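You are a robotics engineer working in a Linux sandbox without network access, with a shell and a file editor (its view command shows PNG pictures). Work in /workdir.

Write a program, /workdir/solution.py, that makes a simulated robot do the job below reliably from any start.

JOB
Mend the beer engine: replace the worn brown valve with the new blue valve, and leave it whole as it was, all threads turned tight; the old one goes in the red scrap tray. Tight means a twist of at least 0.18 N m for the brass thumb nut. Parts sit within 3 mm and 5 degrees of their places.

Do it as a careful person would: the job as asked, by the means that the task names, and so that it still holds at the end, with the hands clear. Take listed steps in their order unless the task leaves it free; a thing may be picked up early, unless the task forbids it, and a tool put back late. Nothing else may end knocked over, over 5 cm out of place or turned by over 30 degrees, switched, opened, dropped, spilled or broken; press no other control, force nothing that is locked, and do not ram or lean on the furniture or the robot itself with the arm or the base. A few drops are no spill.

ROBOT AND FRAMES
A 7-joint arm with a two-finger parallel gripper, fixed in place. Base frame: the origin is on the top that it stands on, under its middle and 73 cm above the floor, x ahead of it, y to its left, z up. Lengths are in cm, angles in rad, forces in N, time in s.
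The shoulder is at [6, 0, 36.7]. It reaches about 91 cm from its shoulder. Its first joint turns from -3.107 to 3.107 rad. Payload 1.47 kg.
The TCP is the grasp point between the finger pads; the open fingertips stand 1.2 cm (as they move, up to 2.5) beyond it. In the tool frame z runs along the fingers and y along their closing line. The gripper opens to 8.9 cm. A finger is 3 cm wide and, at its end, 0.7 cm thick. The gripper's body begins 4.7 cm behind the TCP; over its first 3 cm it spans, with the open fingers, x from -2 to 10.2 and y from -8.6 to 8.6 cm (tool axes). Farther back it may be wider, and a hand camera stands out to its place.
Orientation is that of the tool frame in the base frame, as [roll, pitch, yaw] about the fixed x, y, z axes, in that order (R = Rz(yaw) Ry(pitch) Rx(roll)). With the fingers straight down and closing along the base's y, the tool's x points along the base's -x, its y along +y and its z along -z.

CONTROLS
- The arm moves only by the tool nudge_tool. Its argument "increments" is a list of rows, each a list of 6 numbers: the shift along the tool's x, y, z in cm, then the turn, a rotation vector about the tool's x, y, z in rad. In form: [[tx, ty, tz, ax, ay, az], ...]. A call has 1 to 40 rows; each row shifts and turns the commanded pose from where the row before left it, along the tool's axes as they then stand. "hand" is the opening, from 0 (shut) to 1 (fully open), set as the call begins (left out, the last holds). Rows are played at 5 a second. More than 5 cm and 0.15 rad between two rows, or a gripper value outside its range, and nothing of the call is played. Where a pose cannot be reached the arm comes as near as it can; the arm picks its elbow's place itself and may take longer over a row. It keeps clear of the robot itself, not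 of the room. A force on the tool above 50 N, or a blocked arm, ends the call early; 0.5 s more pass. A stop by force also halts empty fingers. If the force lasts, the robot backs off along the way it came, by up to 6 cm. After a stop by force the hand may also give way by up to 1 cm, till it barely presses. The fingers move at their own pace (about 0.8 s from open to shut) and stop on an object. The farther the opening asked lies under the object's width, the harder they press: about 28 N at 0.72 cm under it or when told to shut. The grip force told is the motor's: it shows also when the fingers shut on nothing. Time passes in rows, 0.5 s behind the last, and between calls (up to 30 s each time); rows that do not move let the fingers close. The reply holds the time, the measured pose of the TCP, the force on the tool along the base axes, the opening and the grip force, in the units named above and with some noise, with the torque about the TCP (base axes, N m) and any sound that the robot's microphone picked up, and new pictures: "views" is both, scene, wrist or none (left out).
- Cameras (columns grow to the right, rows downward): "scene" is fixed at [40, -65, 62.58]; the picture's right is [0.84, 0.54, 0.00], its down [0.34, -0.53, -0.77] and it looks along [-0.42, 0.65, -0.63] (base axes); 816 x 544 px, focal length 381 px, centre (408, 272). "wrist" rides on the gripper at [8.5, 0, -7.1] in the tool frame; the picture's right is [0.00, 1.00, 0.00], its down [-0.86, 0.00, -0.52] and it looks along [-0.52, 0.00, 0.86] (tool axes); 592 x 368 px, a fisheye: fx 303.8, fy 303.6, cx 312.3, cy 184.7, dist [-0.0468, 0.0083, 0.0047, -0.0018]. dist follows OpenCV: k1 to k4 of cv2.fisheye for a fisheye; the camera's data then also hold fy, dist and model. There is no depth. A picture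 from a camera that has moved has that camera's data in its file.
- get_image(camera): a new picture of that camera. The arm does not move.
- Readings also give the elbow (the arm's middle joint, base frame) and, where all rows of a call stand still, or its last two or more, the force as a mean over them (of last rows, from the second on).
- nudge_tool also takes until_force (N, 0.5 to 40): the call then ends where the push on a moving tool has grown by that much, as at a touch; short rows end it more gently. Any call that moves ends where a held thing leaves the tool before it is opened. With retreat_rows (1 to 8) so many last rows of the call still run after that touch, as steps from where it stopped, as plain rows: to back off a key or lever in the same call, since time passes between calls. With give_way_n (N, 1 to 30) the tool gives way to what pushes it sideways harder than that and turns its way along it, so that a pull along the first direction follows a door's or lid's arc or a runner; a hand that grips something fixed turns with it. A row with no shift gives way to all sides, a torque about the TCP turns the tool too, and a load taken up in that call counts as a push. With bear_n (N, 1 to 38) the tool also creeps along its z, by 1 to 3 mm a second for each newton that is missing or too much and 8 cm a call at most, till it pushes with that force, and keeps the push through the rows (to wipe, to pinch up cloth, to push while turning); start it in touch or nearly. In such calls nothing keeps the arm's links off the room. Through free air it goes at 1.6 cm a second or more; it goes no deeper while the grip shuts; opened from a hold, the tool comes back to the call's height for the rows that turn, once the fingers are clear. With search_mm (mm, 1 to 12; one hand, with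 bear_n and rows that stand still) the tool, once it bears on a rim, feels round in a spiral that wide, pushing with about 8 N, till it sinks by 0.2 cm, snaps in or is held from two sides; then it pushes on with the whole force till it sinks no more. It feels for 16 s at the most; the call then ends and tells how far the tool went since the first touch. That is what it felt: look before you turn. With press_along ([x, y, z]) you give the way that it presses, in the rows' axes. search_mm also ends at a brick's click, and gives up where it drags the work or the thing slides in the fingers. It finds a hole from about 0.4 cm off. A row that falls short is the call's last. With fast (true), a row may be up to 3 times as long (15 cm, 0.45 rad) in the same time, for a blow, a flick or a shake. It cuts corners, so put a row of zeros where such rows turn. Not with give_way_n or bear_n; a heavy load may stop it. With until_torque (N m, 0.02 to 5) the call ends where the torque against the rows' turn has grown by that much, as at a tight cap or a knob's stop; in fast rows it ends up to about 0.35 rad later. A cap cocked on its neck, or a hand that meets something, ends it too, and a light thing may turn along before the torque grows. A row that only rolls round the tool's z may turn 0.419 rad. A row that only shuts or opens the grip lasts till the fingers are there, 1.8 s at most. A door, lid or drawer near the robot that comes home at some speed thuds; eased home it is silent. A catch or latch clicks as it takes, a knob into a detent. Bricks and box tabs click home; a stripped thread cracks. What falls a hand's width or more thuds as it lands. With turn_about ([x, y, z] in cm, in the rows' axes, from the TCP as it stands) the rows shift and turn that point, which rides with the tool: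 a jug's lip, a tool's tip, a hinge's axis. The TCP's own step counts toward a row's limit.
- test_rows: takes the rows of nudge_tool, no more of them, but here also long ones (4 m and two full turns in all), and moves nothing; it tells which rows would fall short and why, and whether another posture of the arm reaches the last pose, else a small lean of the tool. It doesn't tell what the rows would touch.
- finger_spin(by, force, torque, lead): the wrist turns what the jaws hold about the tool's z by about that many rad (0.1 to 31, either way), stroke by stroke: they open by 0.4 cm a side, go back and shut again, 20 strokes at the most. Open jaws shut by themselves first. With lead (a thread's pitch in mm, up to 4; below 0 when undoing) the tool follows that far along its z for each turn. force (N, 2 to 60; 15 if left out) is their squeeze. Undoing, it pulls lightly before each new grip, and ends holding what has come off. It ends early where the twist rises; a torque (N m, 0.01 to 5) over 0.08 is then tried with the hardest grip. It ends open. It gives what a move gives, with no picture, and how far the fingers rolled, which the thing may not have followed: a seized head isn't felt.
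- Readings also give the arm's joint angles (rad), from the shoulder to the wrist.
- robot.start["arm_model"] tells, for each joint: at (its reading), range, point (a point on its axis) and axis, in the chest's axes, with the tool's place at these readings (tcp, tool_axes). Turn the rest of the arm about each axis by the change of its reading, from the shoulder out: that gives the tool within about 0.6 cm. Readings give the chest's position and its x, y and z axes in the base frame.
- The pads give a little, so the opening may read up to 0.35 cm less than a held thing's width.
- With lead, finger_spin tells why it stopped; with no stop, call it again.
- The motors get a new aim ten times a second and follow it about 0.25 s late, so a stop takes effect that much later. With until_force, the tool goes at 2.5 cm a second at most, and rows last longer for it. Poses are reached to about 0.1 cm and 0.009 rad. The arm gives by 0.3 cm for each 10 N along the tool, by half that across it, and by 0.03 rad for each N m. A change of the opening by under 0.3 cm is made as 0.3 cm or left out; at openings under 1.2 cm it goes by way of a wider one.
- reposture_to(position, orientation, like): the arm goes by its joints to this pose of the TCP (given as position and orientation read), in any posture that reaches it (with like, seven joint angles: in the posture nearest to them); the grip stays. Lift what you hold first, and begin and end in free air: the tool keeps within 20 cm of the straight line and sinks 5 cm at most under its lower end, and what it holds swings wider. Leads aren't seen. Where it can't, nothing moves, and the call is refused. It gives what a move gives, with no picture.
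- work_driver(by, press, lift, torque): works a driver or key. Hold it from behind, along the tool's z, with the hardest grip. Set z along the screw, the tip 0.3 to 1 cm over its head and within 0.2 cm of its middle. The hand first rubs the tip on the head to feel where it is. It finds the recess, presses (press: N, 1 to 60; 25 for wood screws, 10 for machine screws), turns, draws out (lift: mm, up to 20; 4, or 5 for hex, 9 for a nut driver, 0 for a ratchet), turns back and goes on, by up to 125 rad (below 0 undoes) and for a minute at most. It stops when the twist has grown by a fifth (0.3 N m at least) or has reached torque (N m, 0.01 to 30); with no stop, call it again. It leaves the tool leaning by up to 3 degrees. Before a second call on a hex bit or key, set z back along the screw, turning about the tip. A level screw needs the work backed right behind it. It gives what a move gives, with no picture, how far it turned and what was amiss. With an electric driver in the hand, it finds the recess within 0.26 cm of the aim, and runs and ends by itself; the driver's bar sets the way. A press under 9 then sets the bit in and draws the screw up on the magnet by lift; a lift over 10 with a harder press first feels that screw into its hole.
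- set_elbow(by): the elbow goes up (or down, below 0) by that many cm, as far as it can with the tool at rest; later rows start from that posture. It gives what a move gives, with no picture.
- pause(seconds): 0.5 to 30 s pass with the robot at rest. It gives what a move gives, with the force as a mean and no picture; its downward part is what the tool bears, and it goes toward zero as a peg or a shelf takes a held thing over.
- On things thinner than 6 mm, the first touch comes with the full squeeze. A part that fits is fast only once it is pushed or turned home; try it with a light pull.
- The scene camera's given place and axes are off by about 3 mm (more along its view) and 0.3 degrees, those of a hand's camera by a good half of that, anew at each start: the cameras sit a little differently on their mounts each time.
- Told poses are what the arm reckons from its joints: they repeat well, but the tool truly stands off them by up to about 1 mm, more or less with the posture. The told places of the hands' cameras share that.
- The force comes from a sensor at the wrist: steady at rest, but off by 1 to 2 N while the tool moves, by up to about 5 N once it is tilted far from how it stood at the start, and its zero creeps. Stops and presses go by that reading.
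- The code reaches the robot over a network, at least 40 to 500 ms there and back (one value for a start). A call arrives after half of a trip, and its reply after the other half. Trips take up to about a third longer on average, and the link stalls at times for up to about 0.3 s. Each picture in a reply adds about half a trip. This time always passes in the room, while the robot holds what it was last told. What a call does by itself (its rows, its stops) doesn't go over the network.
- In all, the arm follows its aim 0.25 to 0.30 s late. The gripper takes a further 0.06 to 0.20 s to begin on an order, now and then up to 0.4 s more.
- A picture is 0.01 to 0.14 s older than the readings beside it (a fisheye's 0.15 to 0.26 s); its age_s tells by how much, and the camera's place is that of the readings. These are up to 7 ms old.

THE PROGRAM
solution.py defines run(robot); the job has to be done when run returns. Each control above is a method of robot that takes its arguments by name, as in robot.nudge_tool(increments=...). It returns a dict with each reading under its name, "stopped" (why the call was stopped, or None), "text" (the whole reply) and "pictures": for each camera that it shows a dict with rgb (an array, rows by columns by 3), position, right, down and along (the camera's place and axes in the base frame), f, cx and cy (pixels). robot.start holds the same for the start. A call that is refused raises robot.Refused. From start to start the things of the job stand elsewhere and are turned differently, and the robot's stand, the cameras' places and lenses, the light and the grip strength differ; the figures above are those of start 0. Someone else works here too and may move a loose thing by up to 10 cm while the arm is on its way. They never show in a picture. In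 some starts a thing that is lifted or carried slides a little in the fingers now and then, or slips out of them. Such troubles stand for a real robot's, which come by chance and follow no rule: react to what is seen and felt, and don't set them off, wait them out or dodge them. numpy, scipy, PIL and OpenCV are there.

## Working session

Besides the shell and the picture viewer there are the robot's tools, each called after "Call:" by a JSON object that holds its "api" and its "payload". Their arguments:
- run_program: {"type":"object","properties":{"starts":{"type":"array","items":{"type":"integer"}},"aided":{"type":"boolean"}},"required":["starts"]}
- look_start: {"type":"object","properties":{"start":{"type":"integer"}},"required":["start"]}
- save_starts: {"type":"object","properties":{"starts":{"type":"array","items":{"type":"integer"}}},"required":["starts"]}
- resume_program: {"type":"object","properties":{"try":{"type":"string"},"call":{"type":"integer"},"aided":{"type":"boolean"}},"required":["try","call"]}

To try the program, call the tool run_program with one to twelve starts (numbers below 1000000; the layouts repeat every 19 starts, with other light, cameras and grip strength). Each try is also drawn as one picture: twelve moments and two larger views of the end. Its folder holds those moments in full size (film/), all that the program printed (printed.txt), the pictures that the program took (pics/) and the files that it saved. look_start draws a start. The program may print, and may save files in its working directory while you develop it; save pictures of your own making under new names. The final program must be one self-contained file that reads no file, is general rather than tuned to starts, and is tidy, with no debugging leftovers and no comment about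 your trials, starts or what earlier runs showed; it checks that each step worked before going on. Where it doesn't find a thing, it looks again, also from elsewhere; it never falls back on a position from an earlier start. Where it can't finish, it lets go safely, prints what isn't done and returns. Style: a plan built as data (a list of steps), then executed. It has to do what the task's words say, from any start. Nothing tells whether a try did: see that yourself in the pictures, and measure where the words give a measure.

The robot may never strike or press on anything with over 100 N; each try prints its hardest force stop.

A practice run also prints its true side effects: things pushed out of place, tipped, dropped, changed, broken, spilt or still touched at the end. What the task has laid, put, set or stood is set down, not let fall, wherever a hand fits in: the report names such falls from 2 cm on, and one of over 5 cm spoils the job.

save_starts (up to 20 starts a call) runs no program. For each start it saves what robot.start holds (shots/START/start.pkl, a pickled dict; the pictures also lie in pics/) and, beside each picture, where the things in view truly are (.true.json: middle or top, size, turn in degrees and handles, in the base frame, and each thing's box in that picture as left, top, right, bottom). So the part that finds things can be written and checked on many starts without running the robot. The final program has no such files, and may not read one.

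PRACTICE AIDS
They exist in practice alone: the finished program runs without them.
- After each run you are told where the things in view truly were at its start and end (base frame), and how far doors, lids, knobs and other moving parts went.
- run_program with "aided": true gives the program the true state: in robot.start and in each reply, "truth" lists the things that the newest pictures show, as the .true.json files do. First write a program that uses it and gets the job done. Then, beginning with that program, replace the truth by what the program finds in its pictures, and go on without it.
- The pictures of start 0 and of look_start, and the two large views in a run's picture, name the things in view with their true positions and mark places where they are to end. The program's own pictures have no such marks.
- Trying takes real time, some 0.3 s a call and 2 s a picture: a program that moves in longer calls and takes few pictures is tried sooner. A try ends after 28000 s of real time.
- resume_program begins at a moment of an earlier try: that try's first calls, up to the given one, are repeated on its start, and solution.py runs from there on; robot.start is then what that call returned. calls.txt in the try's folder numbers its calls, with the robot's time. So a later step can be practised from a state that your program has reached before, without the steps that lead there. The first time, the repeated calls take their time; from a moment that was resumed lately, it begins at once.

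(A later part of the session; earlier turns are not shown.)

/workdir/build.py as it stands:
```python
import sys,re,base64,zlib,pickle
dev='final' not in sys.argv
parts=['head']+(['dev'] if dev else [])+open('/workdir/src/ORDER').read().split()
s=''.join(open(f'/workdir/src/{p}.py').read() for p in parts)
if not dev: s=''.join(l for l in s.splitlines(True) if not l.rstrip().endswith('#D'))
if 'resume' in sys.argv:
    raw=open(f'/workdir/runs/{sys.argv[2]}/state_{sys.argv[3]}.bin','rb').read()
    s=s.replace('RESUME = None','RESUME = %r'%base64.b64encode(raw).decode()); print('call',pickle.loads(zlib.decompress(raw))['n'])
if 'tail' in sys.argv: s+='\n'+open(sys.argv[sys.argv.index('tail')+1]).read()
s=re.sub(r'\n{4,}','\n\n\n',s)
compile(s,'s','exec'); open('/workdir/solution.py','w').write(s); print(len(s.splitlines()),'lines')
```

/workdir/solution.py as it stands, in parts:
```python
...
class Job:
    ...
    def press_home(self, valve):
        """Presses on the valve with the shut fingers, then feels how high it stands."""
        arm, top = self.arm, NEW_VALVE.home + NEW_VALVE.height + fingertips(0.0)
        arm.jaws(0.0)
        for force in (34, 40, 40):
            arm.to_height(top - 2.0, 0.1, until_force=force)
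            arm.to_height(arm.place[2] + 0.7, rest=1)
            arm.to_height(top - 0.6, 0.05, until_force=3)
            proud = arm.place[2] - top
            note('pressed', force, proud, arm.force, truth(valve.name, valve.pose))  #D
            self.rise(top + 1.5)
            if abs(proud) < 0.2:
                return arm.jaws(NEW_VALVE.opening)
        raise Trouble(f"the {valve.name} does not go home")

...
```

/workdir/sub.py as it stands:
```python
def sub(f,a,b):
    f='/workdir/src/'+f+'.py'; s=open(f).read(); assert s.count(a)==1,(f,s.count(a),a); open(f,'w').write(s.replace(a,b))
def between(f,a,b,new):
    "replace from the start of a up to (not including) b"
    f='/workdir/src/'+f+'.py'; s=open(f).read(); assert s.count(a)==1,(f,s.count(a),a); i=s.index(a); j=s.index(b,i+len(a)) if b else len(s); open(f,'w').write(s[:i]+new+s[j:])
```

```bash
cd /workdir && cat src/head.py src/view.py src/fit.py src/bench.py
```

```text
"""Mend the beer engine: take it apart, change the valve, and build it up again.

Lengths are in cm, angles in rad, forces in N. Places are in the robot's base frame, whose z = 0 is
the bench top. The engine's own frame has its origin under the barrel and x along the tie rods.
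"""
from contextlib import suppress
from dataclasses import dataclass, replace
from functools import cache, cached_property
from itertools import product

import cv2
import numpy as np
from scipy import ndimage
from scipy.optimize import least_squares
from scipy.spatial import KDTree
from scipy.spatial.transform import Rotation

UP = np.array([0.0, 0.0, 1.0])

BASE = (10.0, 6.0, 0.6)         # the engine's base: half length, half width, top
ROD_X = 4.6                     # the tie rods stand this far from the engine's middle
ROD_TOP = 12.8
BLOCK_TOP = 2.2                 # of the block that the barrel stands on
NUT_TOP = 12.9
NUT_RESTS = 12.0                # height of the foot of a nut that lies loose on its thread
PITCH = 0.1                     # of the tie rods' thread
LEAFLET_WIDTH = 42.0
LEAFLET_LEAN = 0.44             # it leans back by at least this much
SHOULDER = np.array([6.0, 0.0, 0.0])
STAND = (-13.5, 14.0, -13.2, 21.6, 10.0)    # the robot's own stand: from x, to x, from y, to y, top
MAST = np.array([-10.0, 17.0, 0.0])         # on the stand


class Trouble(Exception):
    """A step that cannot be finished."""


def wrap(angle):
    return (angle + np.pi) % (2 * np.pi) - np.pi


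def heading(angle):
    """Level unit vector(s) at this angle from the x axis."""
    return np.stack([np.cos(angle), np.sin(angle), np.zeros_like(angle, dtype=float)], -1)


def bearing(vector):
    return float(np.arctan2(vector[1], vector[0]))


def turn(vector):
    return Rotation.from_rotvec(vector).as_matrix()


def unit(vectors):
    return vectors / np.maximum(np.linalg.norm(vectors, axis=-1, keepdims=True), 1e-9)


def at_height(place, z):
    return np.array([place[0], place[1], z], float)


def apart(a, b):
    """Level distance between two places."""
    return float(np.hypot(a[0] - b[0], a[1] - b[1]))


def lattice(centre, half, step, z=0.0):
    """A level square grid of points, indexed [x, y]."""
    ticks = np.arange(-round(half / step), round(half / step) + 1) * step
    x, y = np.meshgrid(centre[0] + ticks, centre[1] + ticks, indexing="ij")
    return np.stack([x, y, np.full_like(x, z)], -1)


# ---------------------------------------------------------------- pictures

def sample(image, pixels):
    """Bilinear values of an image at pixel places; zero outside it."""
    flat = pixels.reshape(-1, 2).astype(np.float32)
    count = len(flat)
    flat = np.pad(flat, ((0, -count % 1024), (0, 0))).reshape(-1, 1024, 2)
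    values = cv2.remap(image, flat, None, cv2.INTER_LINEAR)
    return values.reshape(-1, *image.shape[2:])[:count].reshape(pixels.shape[:-1] + image.shape[2:])


def blur(image, sigma):
    return cv2.GaussianBlur(image, (0, 0), sigma)


def tint(rgb, colour):
    """How strongly pixels show a colour, from 0 to 1, whatever their brightness."""
    r, g, b = np.moveaxis(rgb, -1, 0)
    top = np.maximum(np.maximum(r, g), b) + 0.04
    if colour == "brass":
        value = (np.minimum(r, g) - b - 0.7 * np.maximum(0.72 * r - g, 0) - 2 * np.maximum(g - 1.05 * r, 0)) / top * 2.2
    elif colour == "brown":
        value = np.minimum(2.0 * (r - b), 12.0 * (g - 0.85 * b - 0.15 * r)) / top
    elif colour == "blue":
        value = ((b - r) / top - 0.2) * 3.0 * (b > g)
    else:
        value = ((r - g) / top - 0.3) * 4.0 * (g - b < 0.35 * (r - b))
    return np.clip(value, 0, 1).astype(np.float32)


class View:
    """A picture and its camera. `mount` is the camera's shift and turn off its told place, in its own axes."""

    def __init__(self, picture, mount=None):
        self.picture = picture
        self.rgb = picture["rgb"].astype(np.float32) / 255
        self.remount(np.zeros(6) if mount is None else mount)
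        self.soft, self._edges = blur(self.rgb, 0.6), {}
        self.white = np.maximum(self.rgb.max((0, 1)), 0.8)

    def remount(self, mount):
        told = np.array([self.picture[name] for name in ("right", "down", "along")], float)
        self.mount = mount
        self.eye = np.array(self.picture["position"], float) + mount[:3] @ told
        self.axes = turn(mount[3:]).T @ told

    def project(self, points):
        lens = self.picture
        x, y, z = np.moveaxis((points - self.eye) @ self.axes.T, -1, 0)
        if "dist" in lens:
            off = np.maximum(np.hypot(x, y), 1e-9)
            angle = np.minimum(np.arctan2(off, z), 1.4)
            scale = angle * np.polyval([*lens["dist"][::-1], 1.0], angle * angle) / off
        else:
            scale = 1 / np.maximum(z, 1e-3)
        return np.stack([lens["cx"] + lens["f"] * x * scale,
                         lens["cy"] + lens.get("fy", lens["f"]) * y * scale], -1)

    def inside(self, pixels, border=3):
        rows, columns = self.rgb.shape[:2]
        u, v = pixels[..., 0], pixels[..., 1]
        shown = (u > border) & (u < columns - 1 - border) & (v > border) & (v < rows - 1 - border)
        if "dist" in self.picture:
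            shown &= np.hypot(u - self.picture["cx"], v - self.picture["cy"]) < 0.95 * self.picture["f"]
        return shown

    def colours(self, points):
        return sample(self.rgb, self.project(points))

    def scale(self, point):
        """Pixels per cm at a point."""
        return self.picture["f"] / np.linalg.norm(point - self.eye)

    @cached_property
    def burnt(self):
        """One where the picture is burnt out to white, else zero."""
        return cv2.erode((self.soft > 0.97 * self.white).all(-1).astype(np.float32), np.ones((3, 3)))

    @cached_property
    def greenness(self):
        """The same view in grey, bright where it is greener than usual."""
        r, g, b = np.moveaxis(np.log(blur(self.rgb, 1.6) + 0.02), -1, 0)
        green = g - (r + b) / 2
        grey = 255 * np.clip(0.3 + 6 * (green - np.median(green)), 0.1, 0.7)
        return View({**self.picture, "rgb": np.dstack([grey] * 3)}, self.mount)

    def edges(self, grain):
        """For each pixel the edge's direction, as a doubled angle, with a length that levels off at 1."""
        if grain not in self._edges:
            soft = blur(np.sqrt(self.rgb + 0.01), grain)
            gx, gy = (cv2.Sobel(soft, cv2.CV_32F, dx, 1 - dx) / 8 for dx in (1, 0))
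            xx, yy, xy = (gx * gx).mean(-1), (gy * gy).mean(-1), (gx * gy).mean(-1)
            floor = max((0.006 / grain) ** 2, 4 * float(np.median(xx + yy)))
            self._edges[grain] = np.stack([xx - yy, 2 * xy], -1) / (xx + yy + floor)[..., None]
        return self._edges[grain]


def engine_guesses(views, centre, half, count=3):
    """Likely places of the engine, best first, as (place, yaw): two brass spots with the dark gland between."""
    step = 0.33
    points = lattice(centre, half, step, NUT_TOP - 0.5)
    best, turns = np.zeros(points.shape[:2]), np.zeros(points.shape[:2])
    for view in views:
        pixels = view.project(points)
        rgb = sample(blur(view.rgb, 0.7), pixels)
        brass = tint(rgb, "brass")
        spots = np.sqrt(np.clip(blur(brass, 0.6 / step) - blur(brass, 2.0 / step), 0, 1)) * view.inside(pixels)
        light = np.log(rgb.mean(-1) + 0.03)
        dark = np.clip(blur(light, 2.0 / step) - blur(light, 0.7 / step), 0, 0.3)
        for yaw in np.arange(0, np.pi, np.pi / 36):
            arm = heading(yaw)[:2] * ROD_X / step
            ends = [ndimage.shift(spots, side * arm, order=1) for side in (1, -1)]
            score = np.minimum(*ends) * (0.15 + dark) * np.clip(1 - 1.5 * spots, 0, 1)
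            turns[score > best] = yaw
            best = np.maximum(best, score)
    guesses = []
    for _ in range(count):
        cell = np.unravel_index(np.argmax(best), best.shape)
        guesses.append((at_height(points[cell], 0), turns[cell]))
        best[np.linalg.norm(points - points[cell], axis=-1) < 6] = 0
    return guesses


# ---------------------------------------------------------------- finding parts by their outlines
# A pose is [x, y, z of the foot, yaw, lean about x, lean about y].

def pose_at(place, z, yaw=0.0):
    return np.array([place[0], place[1], z, yaw, 0.0, 0.0])


def axes_of(pose):
    return turn([pose[4], pose[5], 0]) @ turn([0, 0, pose[3]])


def pose_of(place, axes):
    lean = heading(bearing(axes[:, 2]) + np.pi / 2) * np.arccos(np.clip(axes[2, 2], -1, 1))
    return np.array([*place, bearing((turn(-lean) @ axes)[:, 0]), *lean[:2]])


def stands(pose):
    return np.hypot(*pose[4:]) < 0.25


def placed(points, pose):
    return points @ axes_of(pose).T + pose[:3]


def middle(kind, pose):
    return placed(kind.height / 2 * UP, pose)


def within(kind, points, depth):
    """Which points, in a part's own axes, lie at least so deep inside it."""
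    x, y, z = np.moveaxis(points, -1, 0)
    inside = [(np.hypot(x, y) < radius - depth) & (z > low + depth) & (z < high - depth)
              for radius, low, high in kind.body]
    if kind.slab:
        length, width, top = np.subtract(kind.slab, depth)
        inside.append((np.abs(x) < length) & (np.abs(y) < width) & (z > depth) & (z < top))
    return np.any(inside, axis=0)


def is_patch(kind, pose):
    return kind.clear and abs(axes_of(pose)[2, 2]) < 0.75


def outline(kind, pose, eye, rim_only=False):
    """Points on the part's visible edges and the edges' directions, in the part's own axes."""
    eye = (eye - pose[:3]) @ axes_of(pose)
    points, along = [], []

    def line(start, end, count):
        points.append(np.linspace(start, end, count))
        along.append(np.tile(unit(np.subtract(end, start)), (count, 1)))

    for x, radius, z in kind.rings:
        angles = np.linspace(0, 2 * np.pi, 24 if radius < 0.7 else 48, endpoint=False)
        points.append(radius * heading(angles) + [x, 0, z])
        along.append(heading(angles + np.pi / 2))
    for radius, low, high in kind.flanks:
        half_seen = np.arccos(min(radius / max(np.hypot(*eye[:2]), 1e-6), 1))
        for side in (1, -1):
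            foot = radius * heading(bearing(eye) + side * half_seen)
            line(foot + low * UP, foot + high * UP, int(3 * (high - low)) + 2)
    if kind.slab:
        x, y, z = kind.slab * np.array([1, 1, eye[2] > 0])
        for side in (1, -1):
            line([0.3 - x, side * y, z], [x - 0.3, side * y, z], 30)
            line([side * x, 0.3 - y, z], [side * x, y - 0.3, z], 16)
    points, along = np.concatenate(points), np.concatenate(along)
    steps = np.outer([1, -1] if rim_only else [1], np.geomspace(0.15, 6, 9)).reshape(-1, 1)
    seen = ~within(kind, points[:, None] + unit(eye - points)[:, None] * steps, 0.03).any(1)
    return points[seen], along[seen]


def edge_normals(view, points, along):
    pixels = view.project(points)
    tangents = unit(view.project(points + 0.02 * along) - pixels)
    return pixels, np.stack([-tangents[..., 1], tangents[..., 0]], -1)


def painted(view, colour, points):
    """How strongly the picture shows a colour at points; brass may glare white."""
    rgb = view.colours(points)
    return np.maximum(tint(rgb, colour), 0.5 * (rgb > 0.93 * view.white)[..., :2].all(-1) * (colour == "brass"))


def patch_likeness(view, kind, pose, shifts, grain):
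    """For each shift of a clear part's pose, how much of its rim is greener within than without."""
    centre, view = middle(kind, pose), view.greenness
    rim = placed(outline(kind, pose, view.eye, rim_only=True)[0][::3], pose) - centre
    inner, outer = (view.project(centre + shifts[:, None] + (1 + 0.06 * side * (1 + grain)) * rim) for side in (-1, 1))
    step = sample(view.soft, inner)[..., 0] - sample(view.soft, outer)[..., 0]
    return 0.8 * (np.clip(10 * step, -0.5, 1) * view.inside(outer)).mean(1)


def likeness(view, kind, pose, shifts=np.zeros((1, 3)), grain=1):
    """For each shift of the pose, how much of the part's outline and colour the picture shows there: 0 to 1."""
    if is_patch(kind, pose):
        return patch_likeness(view, kind, pose, shifts, grain)
    points, along = outline(kind, pose, view.eye)
    if not kind.more_rings and kind.body:
        _, spread = np.unique(view.project(placed(points, pose)) // (3 * grain), axis=0, return_index=True)
        points, along = points[spread], along[spread]
    pixels, normals = edge_normals(view, placed(points, pose) + shifts[:, None], along @ axes_of(pose).T)
    edges = sample(view.edges(grain), pixels)
    nx, ny = normals[..., 0], normals[..., 1]
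    agree = (edges[..., 0] * (nx * nx - ny * ny) + edges[..., 1] * 2 * nx * ny) * view.inside(pixels)
    score = np.maximum(agree, -0.3).mean(1)
    if kind.paint:
        colour, radius, z = kind.paint
        if not stands(pose):
            radius, z = 0.4 * kind.radius, kind.height * (1 + axes_of(pose)[2, 2]) / 2
        band = placed(radius * heading(np.arange(12) * np.pi / 6) + z * UP, pose)
        score *= np.clip(0.3 + 1.4 * painted(view, colour, band + shifts[:, None]).mean(1), 0, 1)
    if kind.clear and not kind.more_rings:
        score = 0.6 * score + 0.5 * patch_likeness(view, kind, pose, shifts, grain)
    return score


def edge_misses(view, kind, pose, reach, free):
    """For the outline's points: pixels to the nearest edge, its strength, and how the pose's free numbers move them."""
    view = view.greenness if is_patch(kind, pose) else view
    points, along = outline(kind, pose, view.eye, is_patch(kind, pose))
    pixels, normals = edge_normals(view, placed(points, pose), along @ axes_of(pose).T)
    offsets = np.arange(-reach - 1, reach + 1.01, 0.25)
    profile = sample(view.soft, pixels[:, None] + offsets[:, None] * normals[:, None])
    slope = np.linalg.norm(ndimage.gaussian_filter1d(profile, 2.0, axis=1, order=1, mode="nearest"), axis=-1)
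    inner = slope[:, 1:-1]
    crest = (inner >= slope[:, :-2]) & (inner > slope[:, 2:]) & (np.abs(offsets[1:-1]) <= reach)
    merit = crest * inner * np.exp(-0.5 * (offsets[1:-1] / reach) ** 2)
    rows, k = np.arange(len(points)), merit.argmax(1) + 1
    before, peak, after = slope[rows, k - 1], slope[rows, k], slope[rows, k + 1]
    found = offsets[k] + 0.125 * (before - after) / np.minimum(before - 2 * peak + after, -1e-9)
    seen = (merit.max(1) > 0) & view.inside(pixels)
    effect = [((view.project(placed(points, pose + nudge)) - pixels) * normals).sum(1) * 1e3
              for nudge in 1e-3 * np.eye(6)[free]]
    return np.where(seen, found, 0), seen * peak ** 2 / (peak ** 2 + 0.004 ** 2), np.stack(effect, 1)


def refine(views, kind, pose, slack, reaches=(4.0, 3.0, 2.0, 1.5, 1.5)):
    """Fits the outline to the pictures' edges. `slack` is how far each of the pose's numbers may be off."""
    start, pose, slack = pose, pose.copy(), np.asarray(slack, float)
    free = np.flatnonzero(slack)
    for reach in reaches:
        misses = [edge_misses(view, kind, pose, reach, free) for view in views]
        found, strength, effect = map(np.concatenate, zip(*misses))
        prior, step = np.diag(slack[free] ** -2.0), np.zeros(len(free))
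        for _ in range(6):
            weight = strength / (1 + ((found - effect @ step) / (0.4 * reach)) ** 2) ** 2
            step = np.linalg.solve(effect.T @ (effect * weight[:, None]) + prior,
                                   effect.T @ (weight * found) + prior @ (start - pose)[free])
        pose[free] += step
    return pose


def batches(points):
    return np.array_split(points, len(points) // 3000 + 1)


def locate(view, kind, pose, half):
    """The best place of a standing part within `half` of a pose, and its likeness."""
    step = 1.5 / view.scale(pose[:3] + kind.height * UP)
    shifts = lattice([0, 0], half, step).reshape(-1, 3)
    scores = np.concatenate([likeness(view, kind, pose, some) for some in batches(shifts)])
    pose = pose + np.r_[shifts[scores.argmax()], 0, 0, 0]
    pose = refine([view], kind, pose, [0.5, 0.5, 0, 0.2 if kind.slab else 0, 0, 0])
    return pose, float(likeness(view, kind, pose)[0])


def confirm(view, kind, pose, half, least):
    """The pose of a part that should stand near a pose, or None if it is not there.

    A pale part cannot show where the picture is burnt out, so that much less of its outline is asked for."""
    burnt = sample(view.burnt, view.project(placed(outline(kind, pose, view.eye)[0], pose)))
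    shown = 1.0 if kind.paint else 1.0 - burnt.mean()
    found, score = locate(view, kind, pose, half)
    note('see', kind.height, found, score, 'shown', float(shown), 'moved', (found - pose)[:2])  #D
    if shown < 0.3:
        return pose
    return found if score > least * shown else None


def locate_turned(view, kind, pose, half):
    """Like `locate`, for a part that may also have been turned."""
    if not kind.slab:
        return locate(view, kind, pose, half)
    turned = [pose + [0, 0, 0, yaw, 0, 0] for yaw in np.arange(-np.pi / 2, np.pi / 2, np.pi / 36)]
    shifts = lattice([0, 0], half, max(half / 8, 0.15)).reshape(-1, 3)
    return locate(view, kind, max(turned, key=lambda each: likeness(view, kind, each, shifts).max()), half)


def sightings(view, kind, centre, half):
    """Where the picture shows a standing thing of a coloured kind: (pose, likeness) for each patch of its colour."""
    colour, _, z = kind.paint
    step = kind.radius / 5
    points = lattice(centre, half, step, z)
    shown = blur(tint(view.colours(points), colour), 3.0)
    peaks = np.argwhere((shown == ndimage.maximum_filter(shown, 11)) & (shown > 0.2))
    peaks = sorted(map(tuple, peaks), key=lambda cell: -shown[cell])[:6]
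    return [locate_turned(view, kind, pose_at(points[cell], 0), max(kind.radius * 0.7, 2.0)) for cell in peaks]


def resting(kind, place, axes):
    """The pose of a part that rests on a place with its middle over it."""
    pose = pose_of(np.zeros(3), axes)
    pose[:3] = place - at_height(middle(kind, pose), placed(shape(kind), pose)[:, 2].min())
    return pose


def attitudes(kind):
    """The axes of a part in all the ways in which it can come to rest."""
    for tip in kind.rests:
        lying = np.sin(tip) > 0.1
        count = int(5 * kind.size * (np.sin(tip) if lying else 0.6 * bool(kind.slab))) + 1
        for yaw in np.linspace(0, 2 * np.pi if lying else np.pi, count, endpoint=False):
            yield turn(yaw * UP) @ turn([0, tip, 0])


def fallen_poses(views, kind, places, credit):
    """Likely (likeness, pose) of a part that has come to rest in some way on one of the places."""
    def agreed(pose, *args):
        return [0.25, 0.4, 0.35] @ np.sort([likeness(view, kind.whole, pose, *args) for view in views], 0)[-3:]

    guesses, centre = [], places.mean(0)
    for pose in (resting(kind, centre, axes) for axes in attitudes(kind)):
        scores = np.concatenate([agreed(pose, some - centre, 2) for some in batches(places)])
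        for _ in range(4):
            best = scores.argmax()
            guess = pose + np.r_[places[best] - centre, 0, 0, 0]
            guesses.append((scores[best] * credit(guess), guess))
            scores[np.linalg.norm(places - places[best], axis=1) < 1.5] = -1
    poses = [refine(views, kind.whole, pose, [1, 1, 1, 0.3 * bool(kind.slab), 0.3, 0.3], (7, 5, 4, 3, 2, 1.5))
             for _, pose in sorted(guesses, key=lambda guess: -guess[0])[:40]]
    return [(float(agreed(pose)[0]) * credit(pose), pose) for pose in poses]


def calibrate(close, far, nuts):
    """From views of the two nuts on the engine: the camera's mount and the nuts' places."""
    marks = []
    for view, noise in [(view, 0.3) for view in close] + [(view, 0.8) for view in far]:
        for which, nut in enumerate(nuts):
            pose, score = locate(view, NUT, pose_at(nut, NUT.home), 0.9)
            if score > 0.35:
                marks.append((view, noise, which, view.project(at_height(pose, NUT_TOP))))
    if len(marks) < 8:
        raise Trouble("the nuts cannot be made out from enough sides")

    def misses(x):
        for view in close + far:
            view.remount(x[:6])
        pixels = [(view.project(at_height(x[6 + 2 * which:], x[10])) - pixel) / noise
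                  for view, noise, which, pixel in marks]
        return np.r_[np.ravel(pixels), x[:3] / 0.3, x[3:6] / 0.005, (x[10] - NUT_TOP) / 0.03,
                     (apart(x[6:8], x[8:10]) - 2 * ROD_X) / 0.01]

    guess = np.r_[np.zeros(6), nuts[0][:2], nuts[1][:2], NUT_TOP]
    fit = least_squares(misses, guess, x_scale=[1, 1, 1, 0.02, 0.02, 0.02, 1, 1, 1, 1, 1], loss="soft_l1").x
    note('calib', len(marks), np.sqrt(np.mean(misses(fit) ** 2)), fit[10])  #D
    misses(fit)
    return fit[:6], (fit[6:8], fit[8:10])


# ---------------------------------------------------------------- the bench

def box_points(x0, x1, y0, y1, z, step=0.8):
    """Points over a level rectangle."""
    x, y = np.meshgrid(*(np.linspace(a, b, int((b - a) / step) + 2) for a, b in ((x0, x1), (y0, y1))))
    return np.stack([x.ravel(), y.ravel(), np.full(x.size, z)], 1)


def disc_points(radius, z):
    rim = radius * heading(np.linspace(0, 2 * np.pi, int(radius * 8) + 4, endpoint=False))
    return np.concatenate([rim, rim / 2, [[0, 0, 0]]]) + z * UP


@cache
def shape(kind):
    """Points all over a thing, in its own axes."""
    points = [disc_points(radius, z) for radius, low, high in kind.body
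              for z in np.linspace(low, high, int((high - low) / 2) + 2)]
    if kind is TRAY:
        x, y, z = kind.slab
        top = box_points(-x, x, -y, y, z, 0.4)
        points.append(top[(np.abs(top[:, 0]) > x - 0.5) | (np.abs(top[:, 1]) > y - 0.5)])
    elif kind.slab:
        x, y, z = kind.slab
        points += [box_points(-x, x, -y, y, z), box_points(-x, x, -y, y, 0, 6.0)]
    return np.concatenate(points)


class Bench:
    """The engine's fixed frame, the leaflet and the bare bench round them, from a set of views."""
    CELL = 0.33
    HALF = 45.0

    def __init__(self, frame, views):
        self.frame = frame
        self.cells = lattice([0, 0], self.HALF, self.CELL)
        points = placed(self.cells, frame)
        logs = [np.log(blur(view.colours(points), 1.2) + 0.02) for view in views]
        open_views = [self._in_sight(view, points) for view in views]
        self.leaflet = self._find_leaflet(logs, open_views)
        bare = self._find_bare(logs, open_views, points)
        top = bare | self.behind_leaflet(self.cells) | (np.abs(self.cells[..., :2]) - BASE[:2] < 2.5).all(-1)
        top = ndimage.binary_fill_holes(ndimage.binary_closing(top, iterations=4))
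        self.room, self.inland = (ndimage.distance_transform_edt(np.pad(area, 1))[1:-1, 1:-1] * self.CELL
                                  for area in (bare, top))
        self.fixtures = np.concatenate([placed(self._engine_points(), frame), placed(self._leaflet_points(), frame),
                                        box_points(*STAND, 1.2), disc_points(4.0, 30.0) + MAST])

    def _in_sight(self, view, points):
        """Which cells a view shows that neither the engine nor the fingers hide."""
        hidden = np.zeros(view.rgb.shape[:2], np.uint8)
        hidden[int(view.picture["cy"] + 0.12 * view.picture["f"]):] = 1
        for x, y, z in ((10.3, 6.3, 0.5), (6.5, 3.3, NUT_TOP), (1.0, 1.0, 14.7)):
            block = np.concatenate([box_points(-x, x, -y, y, level, 2.0) for level in (0, z)])
            hull = cv2.convexHull(view.project(placed(block, self.frame)).round().astype(np.int32))
            cv2.fillConvexPoly(hidden, hull, 1)
        pixels = view.project(points)
        return view.inside(pixels, 8) & (sample(hidden, pixels) == 0)

    def _find_leaflet(self, logs, open_views):
        """The leaflet's foot, where the bench gives way to something pale: (side, middle x, y at x = 0, slope)."""
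        steps, counts = 0, 0
        for log, seen in zip(logs, open_views):
            both = np.roll(seen, 3, 1) & np.roll(seen, -3, 1)
            steps = steps + both * np.clip(np.roll(log[..., 2], -3, 1) - np.roll(log[..., 2], 3, 1), -0.5, 0.5)
            counts = counts + both
        steps, x = steps / np.maximum(counts, 1), self.cells[:, 0, 0]
        best, leaflet = 0.08, None
        for side in (1, -1):
            for slope in np.arange(-0.3, 0.301, 0.02):
                for y in np.arange(7.0, 22.0, self.CELL):
                    columns = np.round((side * y + slope * x - x[0]) / self.CELL).astype(int)
                    along = ndimage.uniform_filter1d(side * steps[np.arange(len(x)), columns],
                                                     int(LEAFLET_WIDTH / self.CELL), mode="constant")
                    if along.max() > best:
                        best, leaflet = along.max(), (side, x[along.argmax()], side * y, slope)
        return leaflet

    def behind_leaflet(self, local):
        """Whether places in the engine's frame lie beyond the line of the leaflet's foot."""
        if self.leaflet is None:
            return np.zeros(local.shape[:-1], bool)
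        side, _, y, slope = self.leaflet
        return side * (local[..., 1] - y - slope * local[..., 0]) > -0.5

    def _find_bare(self, logs, open_views, points):
        """Cells that some view shows as plain and of the bench's own colour."""
        beyond = (np.abs(self.cells[..., :2]) - BASE[:2]).max(-1)
        near, bare = (beyond > 0.7) & (beyond < 5) & ~self.behind_leaflet(self.cells), False
        hues = [log - log.mean(-1, keepdims=True) for log in logs]
        own = np.median(np.concatenate([hue[near & seen] for hue, seen in zip(hues, open_views)]), 0)
        for log, hue, seen in zip(logs, hues, open_views):
            rough = np.hypot(*np.gradient(log.mean(-1), self.CELL))
            bare = bare | (seen & (np.linalg.norm(hue - own, axis=-1) < 0.17) & (rough < 0.25))
        on_stand = (points[..., 0] < STAND[1] + 2) & (points[..., 1] > STAND[2] - 2) & (points[..., 1] < STAND[3] + 2)
        bare &= (beyond > 0.3) & ~self.behind_leaflet(self.cells) & ~on_stand
        patches, _ = ndimage.label(ndimage.binary_opening(bare, iterations=2))
        return np.isin(patches, np.unique(patches[near])) & (patches > 0)

    @staticmethod
    def _engine_points():
        x, y, z = BASE
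        return np.concatenate([box_points(-x, x, -y, y, z), box_points(-6, 6, -3.1, 3.1, BLOCK_TOP),
                               box_points(-0.5, 0.5, -6.3, 6.3, 1.9), disc_points(2.3, 2.9),
                               *(disc_points(0.3, ROD_TOP) + [side * ROD_X, 0, 0] for side in (1, -1))])

    def _leaflet_points(self):
        if self.leaflet is None:
            return np.zeros((0, 3))
        side, centre, y, slope = self.leaflet
        x, back, _ = box_points(centre - LEAFLET_WIDTH / 2 - 4, centre + LEAFLET_WIDTH / 2 + 4, 0, 13, 0).T
        return np.stack([x, y + slope * x + side * back, back / np.tan(LEAFLET_LEAN) + 0.3], 1)

    def local(self, points):
        return (points - at_height(self.frame, 0)) @ axes_of(self.frame)

    def ground(self, points):
        """The height of the bench, or of the engine's base, under these places."""
        return BASE[2] * (np.abs(self.local(points)[..., :2]) < np.subtract(BASE[:2], 0.3)).all(-1)

    def mark(self, place):
        """Notes that something stands at a place that was taken to be free."""
        self.fixtures = np.concatenate([self.fixtures, disc_points(1.0, 3.0) + at_height(place, 0)])

    def _read(self, chart, points):
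        cells = (self.local(points)[..., :2] - self.cells[0, 0, :2]) / self.CELL
        return ndimage.map_coordinates(chart, np.moveaxis(cells, -1, 0), order=1)

    def room_at(self, points):
        """How far the bare bench goes on round these places."""
        return self._read(self.room, points)

    def edge_from(self, points):
        """How far these places are from where a thing might fall off the bench."""
        return self._read(self.inland, points)
```

```bash
cd /workdir && grep -h " pressed " runs/0[3-6]*/log.txt | awk '{print $4, $5, $(NF-2)}' | sort | uniq -c | sort -k3,3n | awk '{printf "%s×[%s %s %s] ", $1,$2,$3,$4} END {print ""}'; grep -B2 -A2 " pressed " runs/064_start436/log.txt | cut -c1-200
```

```text
1×[34 -0.18 z2.0] 1×[34 -0.14 z2.0] 4×[34 -0.13 z2.0] 8×[34 -0.12 z2.0] 3×[34 -0.11 z2.0] 1×[40 -0.10 z2.0] 16×[34 -0.10 z2.0] 1×[40 -0.09 z2.0] 19×[34 -0.09 z2.0] 11×[34 -0.08 z2.0] 6×[34 -0.07 z2.0] 2×[34 -0.06 z2.0] 2×[34 -0.05 z2.0] 1×[34 -0.04 z2.0] 1×[34 -0.03 z2.0] 2×[34 -0.02 z2.0] 1×[40 0.46 z2.6] 1×[34 0.47 z2.6] 1×[34 0.50 z2.6] 
337 552s enter new valve [0.00 0.00] [-0.007 0.04] [21.65 -20.57 2.57 -0.55 -0.002 -0.002] [-0.20 -1.80 -2.70] True T(0.15 -0.13 z2.5 t0 y-17.0)
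338 556s pushed [21.66 -20.62 2.04 -0.55 -0.000 -0.003] [-0.10 -0.50 0.50] True T(0.14 -0.08 z2.0 t0 y-17.0)
345 571s pressed 34 -0.18 [-0.50 -0.30 0.50] T(0.15 -0.09 z2.0 t0 y-17.0)
349 575s seated new valve [-0.005 -0.05 2.00 0.00 0.00 0.00] 0.88 T(0.16 -0.07 z2.0 t0 y-17.0)
349 575s == 10 fit_barrel barrel
```

```bash
cd /workdir && python3 - <<'EOF'
from sub import *
sub('job', 'if abs(proud) < 0.2:', 'if -0.4 < proud < 0.15:')
EOF
python3 build.py final && python3 lint.py; awk 'length>120' solution.py; grep -nE "note\(|truth|#D|Logged|open\(|pickle" solution.py; cp solution.py tmp/final_065.py; cp -r src tmp/src_065; tail -30 solution.py
```

```text
2006 lines
unused top []
    ("survey_bench",),
    ("unscrew", "near nut"),
    ("unscrew", "far nut"),
    ("remove", "top plate"),
    ("remove", "piston"),
    ("remove", "barrel"),
    ("scrap", "old valve"),
    ("fit_valve", "new valve"),
    ("fit_barrel", "barrel"),
    ("fit_piston", "piston"),
    ("fit_plate", "top plate"),
    ("run_on", "far nut"),
    ("run_on", "near nut"),
    ("tighten", "near nut"),
    ("tighten", "far nut"),
    ("tighten", "near nut"),
    ("withdraw",),
]


def run(robot):
    job = Job(robot)
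    for index, step in enumerate(PLAN):
        try:
            job.do(*step)
        except (Trouble, robot.Refused) as trouble:
            job.give_up()
            print(f"Stopped: {trouble}. Not done:", "; ".join(" ".join(step) for step in PLAN[index:]))
            return
    print("The beer engine is mended.")
```

Call:
{"api": "run_program", "payload": {"starts": [500,501,502,503,504,505,506,507,508,509,510,511]}}

```text
start 500: the program ran to its end; ended at 1792 s after 979 calls; force stops 0; side effects: none; picture: runs/065_start500/film.png
truly, at the start (base frame, cm): blue valve middle [42.4, -30.8, 1.2], turned 2.0 degrees; clear barrel middle [28.8, -20.7, 6.2], turned -45.0 degrees; piston middle [28.8, -20.7, 8.7], turned -45.0 degrees; top plate middle [28.8, -20.7, 11.4], turned -45.0 degrees; brass thumb nut middle [25.5, -17.5, 12.1], turned -45.0 degrees; brass thumb nut middle [32.0, -24.0, 12.1], turned -45.0 degrees; scrap tray top [51.1, -38.0, 0.4], turned -45.0 degrees; leaflet middle [39.4, -1.6, 13.3], turned -54.0 degrees; red scrap tray middle [51.1, -38.0, 1.4], turned -45.0 degrees
truly, at the end (base frame, cm): clear barrel middle [28.8, -20.7, 6.2], turned -45.0 degrees; piston middle [28.8, -20.7, 8.7], turned -45.0 degrees; top plate middle [28.7, -20.8, 11.4], turned -45.0 degrees; brass thumb nut middle [25.5, -17.5, 12.2], turned 13.0 degrees; brass thumb nut middle [32.0, -24.0, 12.2], turned 4.0 degrees; worn brown valve middle [51.1, -38.2, 1.6], turned -58.0 degrees; scrap tray top [51.1, -38.0, 0.4], turned -45.0 degrees; leaflet middle [39.4, -1.6, 13.3], turned -54.0 degrees; red scrap tray middle [51.1, -38.0, 1.4], turned -45.0 degrees
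The beer engine is mended.

start 501: the program ran to its end; ended at 1567 s after 970 calls; force stops 0; side effects: none; picture: runs/065_start501/film.png
truly, at the start (base frame, cm): blue valve middle [48.0, -1.6, 1.2], turned 95.0 degrees; clear barrel middle [35.0, 5.7, 6.2], turned 0.0 degrees; piston middle [35.0, 5.7, 8.7], turned 0.0 degrees; top plate middle [35.0, 5.7, 11.4], turned 0.0 degrees; brass thumb nut middle [30.4, 5.7, 12.1], turned 0.0 degrees; brass thumb nut middle [39.6, 5.7, 12.1], turned 0.0 degrees; scrap tray top [57.2, 0.4, 0.4], turned 96.0 degrees; leaflet middle [43.1, 23.7, 13.3], turned -2.0 degrees; red scrap tray middle [57.2, 0.4, 1.4], turned 96.0 degrees
truly, at the end (base frame, cm): clear barrel middle [35.1, 5.7, 6.2], turned 0.0 degrees; piston middle [35.1, 5.7, 8.7], turned 0.0 degrees; top plate middle [35.0, 5.7, 11.4], turned 0.0 degrees; brass thumb nut middle [30.4, 5.7, 12.2], turned 114.0 degrees; brass thumb nut middle [39.6, 5.7, 12.2], turned 75.0 degrees; worn brown valve middle [57.2, 0.3, 1.6], turned -8.0 degrees; scrap tray top [57.2, 0.4, 0.4], turned 96.0 degrees; leaflet middle [43.1, 23.7, 13.3], turned -2.0 degrees; red scrap tray middle [57.2, 0.4, 1.4], turned 96.0 degrees
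The beer engine is mended.

start 502: the program ran to its end; ended at 1861 s after 1105 calls; force stops 0; side effects: none; picture: runs/065_start502/film.png
truly, at the start (base frame, cm): blue valve middle [36.2, 34.6, 1.2], turned -67.0 degrees; clear barrel middle [24.2, 25.2, 6.2], turned 45.0 degrees; piston middle [24.2, 25.2, 8.7], turned 45.0 degrees; top plate middle [24.2, 25.2, 11.4], turned 45.0 degrees; brass thumb nut middle [21.0, 22.0, 12.1], turned 45.0 degrees; brass thumb nut middle [27.5, 28.5, 12.1], turned 45.0 degrees; scrap tray top [41.6, 47.5, 0.4], turned 45.0 degrees
truly, at the end (base frame, cm): clear barrel middle [24.3, 25.4, 6.2], turned 45.0 degrees; piston middle [24.2, 25.3, 8.7], turned 45.0 degrees; top plate middle [24.3, 25.3, 11.4], turned 45.0 degrees; brass thumb nut middle [21.0, 22.0, 12.2], turned 97.0 degrees; brass thumb nut middle [27.5, 28.5, 12.2], turned 126.0 degrees; worn brown valve middle [41.6, 47.7, 1.6], turned 31.0 degrees; scrap tray top [41.6, 47.5, 0.4], turned 45.0 degrees; leaflet middle [8.6, 41.6, 13.3], turned 45.0 degrees; red scrap tray middle [41.6, 47.5, 1.4], turned 45.0 degrees
The beer engine is mended.

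start 503: the program ran to its end; ended at 1436 s after 910 calls; force stops 0; side effects: none; picture: runs/065_start503/film.png
truly, at the start (base frame, cm): blue valve middle [27.0, 42.4, 1.2], turned -175.0 degrees; clear barrel middle [20.7, 28.8, 6.2], turned 45.0 degrees; piston middle [20.7, 28.8, 8.7], turned 45.0 degrees; top plate middle [20.7, 28.8, 11.4], turned 45.0 degrees; brass thumb nut middle [17.5, 25.5, 12.1], turned 45.0 degrees; brass thumb nut middle [24.0, 32.0, 12.1], turned 45.0 degrees; scrap tray top [36.1, 49.2, 0.4], turned -156.0 degrees
truly, at the end (base frame, cm): clear barrel middle [20.8, 28.9, 6.2], turned 45.0 degrees; piston middle [20.8, 28.9, 8.7], turned 45.0 degrees; top plate middle [20.8, 28.8, 11.4], turned 45.0 degrees; brass thumb nut middle [17.5, 25.5, 12.2], turned 84.0 degrees; brass thumb nut middle [24.0, 32.0, 12.2], turned 109.0 degrees; worn brown valve middle [36.2, 49.4, 1.6], turned 12.0 degrees; scrap tray top [36.1, 49.2, 0.4], turned -156.0 degrees; leaflet middle [8.4, 50.6, 13.3], turned 42.0 degrees; red scrap tray middle [36.1, 49.2, 1.4], turned -156.0 degrees
The beer engine is mended.

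start 504: the program ran to its end; ended at 1499 s after 1000 calls; force stops 0; side effects: none; picture: runs/065_start504/film.png
truly, at the start (base frame, cm): blue valve middle [30.8, -9.6, 1.2], turned 142.0 degrees; clear barrel middle [41.9, -7.5, 6.2], turned 135.0 degrees; piston middle [41.9, -7.5, 8.7], turned 135.0 degrees; top plate middle [41.9, -7.5, 11.4], turned 135.0 degrees; brass thumb nut middle [45.2, -10.8, 12.1], turned 135.0 degrees; brass thumb nut middle [38.7, -4.3, 12.1], turned 135.0 degrees; scrap tray top [26.6, 5.8, 0.4], turned -28.0 degrees; leaflet middle [28.7, -26.9, 13.3], turned 134.0 degrees; red scrap tray middle [26.6, 5.8, 1.4], turned -28.0 degrees
truly, at the end (base frame, cm): clear barrel middle [42.0, -7.6, 6.2], turned 135.0 degrees; piston middle [42.0, -7.6, 8.7], turned 135.0 degrees; top plate middle [42.0, -7.6, 11.4], turned 135.0 degrees; brass thumb nut middle [45.2, -10.8, 12.2], turned -101.0 degrees; brass thumb nut middle [38.7, -4.3, 12.1], turned 128.0 degrees; worn brown valve middle [29.3, 4.5, 1.6], turned 137.0 degrees; scrap tray top [26.6, 5.8, 0.4], turned -28.0 degrees; leaflet middle [28.7, -26.9, 13.3], turned 134.0 degrees; red scrap tray middle [26.6, 5.8, 1.4], turned -28.0 degrees
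truly, parts that move: orange gas valve turns from 0 (shut) to 90 (open) degrees: 0 at the start, 0 to 0 on the way, 0 at the end
The beer engine is mended.

start 505: the program ran to its end; ended at 1658 s after 1115 calls; force stops 0; side effects: none; picture: runs/065_start505/film.png
truly, at the start (base frame, cm): blue valve middle [26.9, 36.6, 1.2], turned 77.0 degrees; clear barrel middle [20.7, 21.7, 6.2], turned 45.0 degrees; piston middle [20.7, 21.7, 8.7], turned 45.0 degrees; top plate middle [20.7, 21.7, 11.4], turned 45.0 degrees; brass thumb nut middle [17.5, 18.5, 12.1], turned 45.0 degrees; brass thumb nut middle [24.0, 25.0, 12.1], turned 45.0 degrees; scrap tray top [38.0, 44.0, 0.4], turned 45.0 degrees; leaflet middle [8.5, 42.6, 13.3], turned 44.0 degrees; red scrap tray middle [38.0, 44.0, 1.4], turned 45.0 degrees
truly, at the end (base frame, cm): clear barrel middle [20.8, 21.8, 6.2], turned -161.0 degrees; piston middle [20.7, 21.8, 8.7], turned 44.0 degrees; top plate middle [20.7, 21.8, 11.4], turned 45.0 degrees; brass thumb nut middle [17.5, 18.5, 12.2], turned 107.0 degrees; brass thumb nut middle [24.0, 25.0, 12.2], turned 123.0 degrees; worn brown valve middle [38.2, 43.9, 1.6], turned 31.0 degrees; scrap tray top [38.0, 44.0, 0.4], turned 45.0 degrees; leaflet middle [8.5, 42.6, 13.3], turned 44.0 degrees; red scrap tray middle [38.0, 44.0, 1.4], turned 45.0 degrees
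Trying again: the piston does not go home.
Trying again: the piston does not come to rest where it should.
Trying again: the arm cannot rise.
The beer engine is mended.

start 506: the program ran to its end; ended at 1390 s after 931 calls; force stops 0; side effects: none; picture: runs/065_start506/film.png
truly, at the start (base frame, cm): blue valve middle [23.7, -21.0, 1.2], turned -73.0 degrees; clear barrel middle [24.3, -35.0, 6.2], turned 90.0 degrees; piston middle [24.3, -35.0, 8.7], turned 90.0 degrees; top plate middle [24.3, -35.0, 11.4], turned 90.0 degrees; brass thumb nut middle [24.3, -39.6, 12.1], turned 90.0 degrees; brass thumb nut middle [24.3, -30.4, 12.1], turned 90.0 degrees; scrap tray top [25.6, -9.2, 0.4], turned 106.0 degrees; leaflet middle [2.6, -35.6, 13.3], turned 87.0 degrees
truly, at the end (base frame, cm): clear barrel middle [24.3, -35.0, 6.2], turned 90.0 degrees; piston middle [24.3, -35.0, 8.7], turned 90.0 degrees; top plate middle [24.3, -35.0, 11.4], turned 90.0 degrees; brass thumb nut middle [24.3, -39.6, 12.2], turned 152.0 degrees; brass thumb nut middle [24.3, -30.4, 12.2], turned 123.0 degrees; worn brown valve middle [26.3, -11.1, 1.6], turned 92.0 degrees; scrap tray top [25.6, -9.2, 0.4], turned 106.0 degrees; leaflet middle [2.6, -35.6, 13.3], turned 87.0 degrees; red scrap tray middle [25.6, -9.2, 1.4], turned 106.0 degrees
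truly, parts that move: orange gas valve turns from 0 (shut) to 90 (open) degrees: 0 at the start, 0 to 0 on the way, 0 at the end
The beer engine is mended.

start 507: the program ran to its end; ended at 1606 s after 906 calls; force stops 0; side effects: none; picture: runs/065_start507/film.png
truly, at the start (base frame, cm): blue valve middle [15.3, 36.4, 1.2], turned 161.0 degrees; clear barrel middle [20.7, 28.8, 6.2], turned 45.0 degrees; piston middle [20.7, 28.8, 8.7], turned 45.0 degrees; top plate middle [20.7, 28.8, 11.4], turned 45.0 degrees; brass thumb nut middle [17.5, 25.5, 12.1], turned 45.0 degrees; brass thumb nut middle [24.0, 32.0, 12.1], turned 45.0 degrees; scrap tray top [38.0, 51.1, 0.4], turned 45.0 degrees; leaflet middle [3.1, 43.2, 13.3], turned 46.0 degrees; red scrap tray middle [38.0, 51.1, 1.4], turned 45.0 degrees
truly, at the end (base frame, cm): clear barrel middle [20.8, 28.9, 6.2], turned 45.0 degrees; piston middle [20.8, 28.9, 8.7], turned 45.0 degrees; top plate middle [20.7, 28.8, 11.4], turned 45.0 degrees; brass thumb nut middle [17.5, 25.5, 12.2], turned 85.0 degrees; brass thumb nut middle [24.0, 32.0, 12.2], turned 109.0 degrees; worn brown valve middle [38.4, 51.3, 1.6], turned 31.0 degrees; scrap tray top [38.0, 51.1, 0.4], turned 45.0 degrees; leaflet middle [3.1, 43.2, 13.3], turned 46.0 degrees; red scrap tray middle [38.0, 51.1, 1.4], turned 45.0 degrees
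The beer engine is mended.

start 508: the program ran to its end; ended at 1423 s after 893 calls; force stops 0; side effects: none; picture: runs/065_start508/film.png
truly, at the start (base frame, cm): blue valve middle [32.1, -35.6, 1.2], turned 45.0 degrees; clear barrel middle [28.8, -20.7, 6.2], turned -45.0 degrees; piston middle [28.8, -20.7, 8.7], turned -45.0 degrees; top plate middle [28.8, -20.7, 11.4], turned -45.0 degrees; brass thumb nut middle [25.5, -17.5, 12.1], turned -45.0 degrees; brass thumb nut middle [32.0, -24.0, 12.1], turned -45.0 degrees; scrap tray top [51.1, -38.0, 0.4], turned -45.0 degrees; leaflet middle [45.7, -4.5, 13.3], turned -41.0 degrees
truly, at the end (base frame, cm): clear barrel middle [28.8, -20.7, 6.2], turned -51.0 degrees; piston middle [28.8, -20.7, 8.7], turned -45.0 degrees; top plate middle [28.8, -20.8, 11.4], turned -45.0 degrees; brass thumb nut middle [25.5, -17.5, 12.2], turned 10.0 degrees; brass thumb nut middle [32.0, -24.0, 12.2], turned 35.0 degrees; worn brown valve middle [51.2, -38.1, 1.6], turned -57.0 degrees; scrap tray top [51.1, -38.0, 0.4], turned -45.0 degrees; leaflet middle [45.7, -4.5, 13.3], turned -41.0 degrees; red scrap tray middle [51.1, -38.0, 1.4], turned -45.0 degrees
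The beer engine is mended.

start 509: the program ran to its end; ended at 1439 s after 857 calls; force stops 0; side effects: engine nut on the floor; picture: runs/065_start509/film.png
truly, at the start (base frame, cm): blue valve middle [14.5, -43.0, 1.2], turned 42.0 degrees; clear barrel middle [5.7, -35.0, 6.2], turned -90.0 degrees; piston middle [5.7, -35.0, 8.7], turned -90.0 degrees; top plate middle [5.7, -35.0, 11.4], turned -90.0 degrees; brass thumb nut middle [5.7, -30.4, 12.1], turned -90.0 degrees; brass thumb nut middle [5.7, -39.6, 12.1], turned -90.0 degrees; scrap tray top [10.2, -55.2, 0.4], turned 22.0 degrees; leaflet middle [30.0, -34.5, 13.3], turned -89.0 degrees
truly, at the end (base frame, cm): clear barrel middle [5.8, -35.1, 6.2], turned -89.0 degrees; piston middle [5.7, -35.0, 8.7], turned -84.0 degrees; top plate middle [5.7, -35.0, 11.4], turned -90.0 degrees; brass thumb nut middle [5.7, -39.6, 12.2], turned 46.0 degrees; worn brown valve middle [10.3, -55.7, 1.6], turned -82.0 degrees; scrap tray top [10.2, -55.2, 0.4], turned 22.0 degrees; red scrap tray middle [10.2, -55.2, 1.4], turned 22.0 degrees; leaflet middle [30.0, -34.5, 13.3], turned -89.0 degrees
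truly, parts that move: orange gas valve turns from 0 (shut) to 90 (open) degrees: 0 at the start, 0 to 0 on the way, 0 at the end
Trying again: the near nut slipped out of the fingers.
Trying again: the near nut slipped out of the fingers.
Trying again: the near nut is not to be found.
Trying again: the near nut is not to be found.
Stopped: the near nut is not to be found. Not done: run_on near nut; tighten near nut; tighten far nut; tighten near nut; withdraw

start 510: the program ran to its end; ended at 1485 s after 921 calls; force stops 0; side effects: none; picture: runs/065_start510/film.png
truly, at the start (base frame, cm): blue valve middle [33.6, 35.1, 1.2], turned 108.0 degrees; clear barrel middle [20.7, 28.8, 6.2], turned 45.0 degrees; piston middle [20.7, 28.8, 8.7], turned 45.0 degrees; top plate middle [20.7, 28.8, 11.4], turned 45.0 degrees; brass thumb nut middle [17.5, 25.5, 12.1], turned 45.0 degrees; brass thumb nut middle [24.0, 32.0, 12.1], turned 45.0 degrees; scrap tray top [38.7, 46.5, 0.4], turned -106.0 degrees; red scrap tray middle [38.7, 46.5, 1.4], turned -106.0 degrees
truly, at the end (base frame, cm): clear barrel middle [20.7, 28.9, 6.2], turned 45.0 degrees; piston middle [20.7, 28.8, 8.7], turned 51.0 degrees; top plate middle [20.8, 28.8, 11.4], turned 45.0 degrees; brass thumb nut middle [17.5, 25.5, 12.2], turned 82.0 degrees; brass thumb nut middle [24.0, 32.0, 12.2], turned 82.0 degrees; worn brown valve middle [38.7, 46.6, 1.6], turned 60.0 degrees; scrap tray top [38.7, 46.5, 0.4], turned -106.0 degrees; leaflet middle [5.2, 43.8, 13.3], turned 49.0 degrees; red scrap tray middle [38.7, 46.5, 1.4], turned -106.0 degrees
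The beer engine is mended.

start 511: the program ran to its end; ended at 1481 s after 824 calls; force stops 0; side effects: engine nut on the floor; picture: runs/065_start511/film.png
truly, at the start (base frame, cm): blue valve middle [14.3, 34.4, 1.2], turned 29.0 degrees; clear barrel middle [20.7, 28.8, 6.2], turned 45.0 degrees; piston middle [20.7, 28.8, 8.7], turned 45.0 degrees; top plate middle [20.7, 28.8, 11.4], turned 45.0 degrees; brass thumb nut middle [17.5, 25.5, 12.1], turned 45.0 degrees; brass thumb nut middle [24.0, 32.0, 12.1], turned 45.0 degrees; scrap tray top [38.0, 51.1, 0.4], turned 45.0 degrees; leaflet middle [4.5, 43.7, 13.3], turned 46.0 degrees; red scrap tray middle [38.0, 51.1, 1.4], turned 45.0 degrees
truly, at the end (base frame, cm): clear barrel middle [20.8, 28.8, 6.2], turned 45.0 degrees; piston middle [20.8, 28.8, 8.7], turned 45.0 degrees; top plate middle [20.7, 28.8, 11.4], turned 45.0 degrees; brass thumb nut middle [37.7, 27.7, 0.8], turned 104.0 degrees; brass thumb nut middle [89.2, 15.1, -71.6], turned -119.0 degrees; worn brown valve middle [38.0, 51.2, 1.6], turned 31.0 degrees; scrap tray top [38.0, 51.1, 0.4], turned 45.0 degrees; red scrap tray middle [38.0, 51.1, 1.4], turned 45.0 degrees; leaflet middle [4.5, 43.7, 13.3], turned 46.0 degrees
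Trying again: the far nut slipped out of the fingers.
Trying again: the far nut is not to be found.
Trying again: the far nut is not to be found.
Trying again: the far nut is not to be found.
Stopped: the far nut is not to be found. Not done: run_on far nut; run_on near nut; tighten near nut; tighten far nut; tighten near nut; withdraw
```

```bash
cd /workdir; for s in 505 509 511; do cp -r runs/065_start$s keep/; done; ls runs/065_start511 runs/065_start511/film; ls runs/065_start511/pics | wc -l; cat runs/065_start511/printed.txt; sed -n 1,5p runs/065_start511/calls.txt | cut -c1-300
```

```text
runs/065_start511:
calls.txt
film
film.png
pics
printed.txt
solution.py

runs/065_start511/film:
00_0s.png
01_60s.png
02_99s.png
03_163s.png
04_231s.png
05_367s.png
06_507s.png
07_729s.png
08_852s.png
09_1074s.png
10_1259s.png
11_1481s.png
294
Trying again: the far nut slipped out of the fingers.
Trying again: the far nut is not to be found.
Trying again: the far nut is not to be found.
Trying again: the far nut is not to be found.
Stopped: the far nut is not to be found. Not done: run_on far nut; run_on near nut; tighten near nut; tighten far nut; tighten near nut; withdraw
1 4.2 s nudge_tool
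2 4.3 s get_image
3 7.2 s nudge_tool
4 7.3 s get_image
5 9.1 s nudge_tool
```

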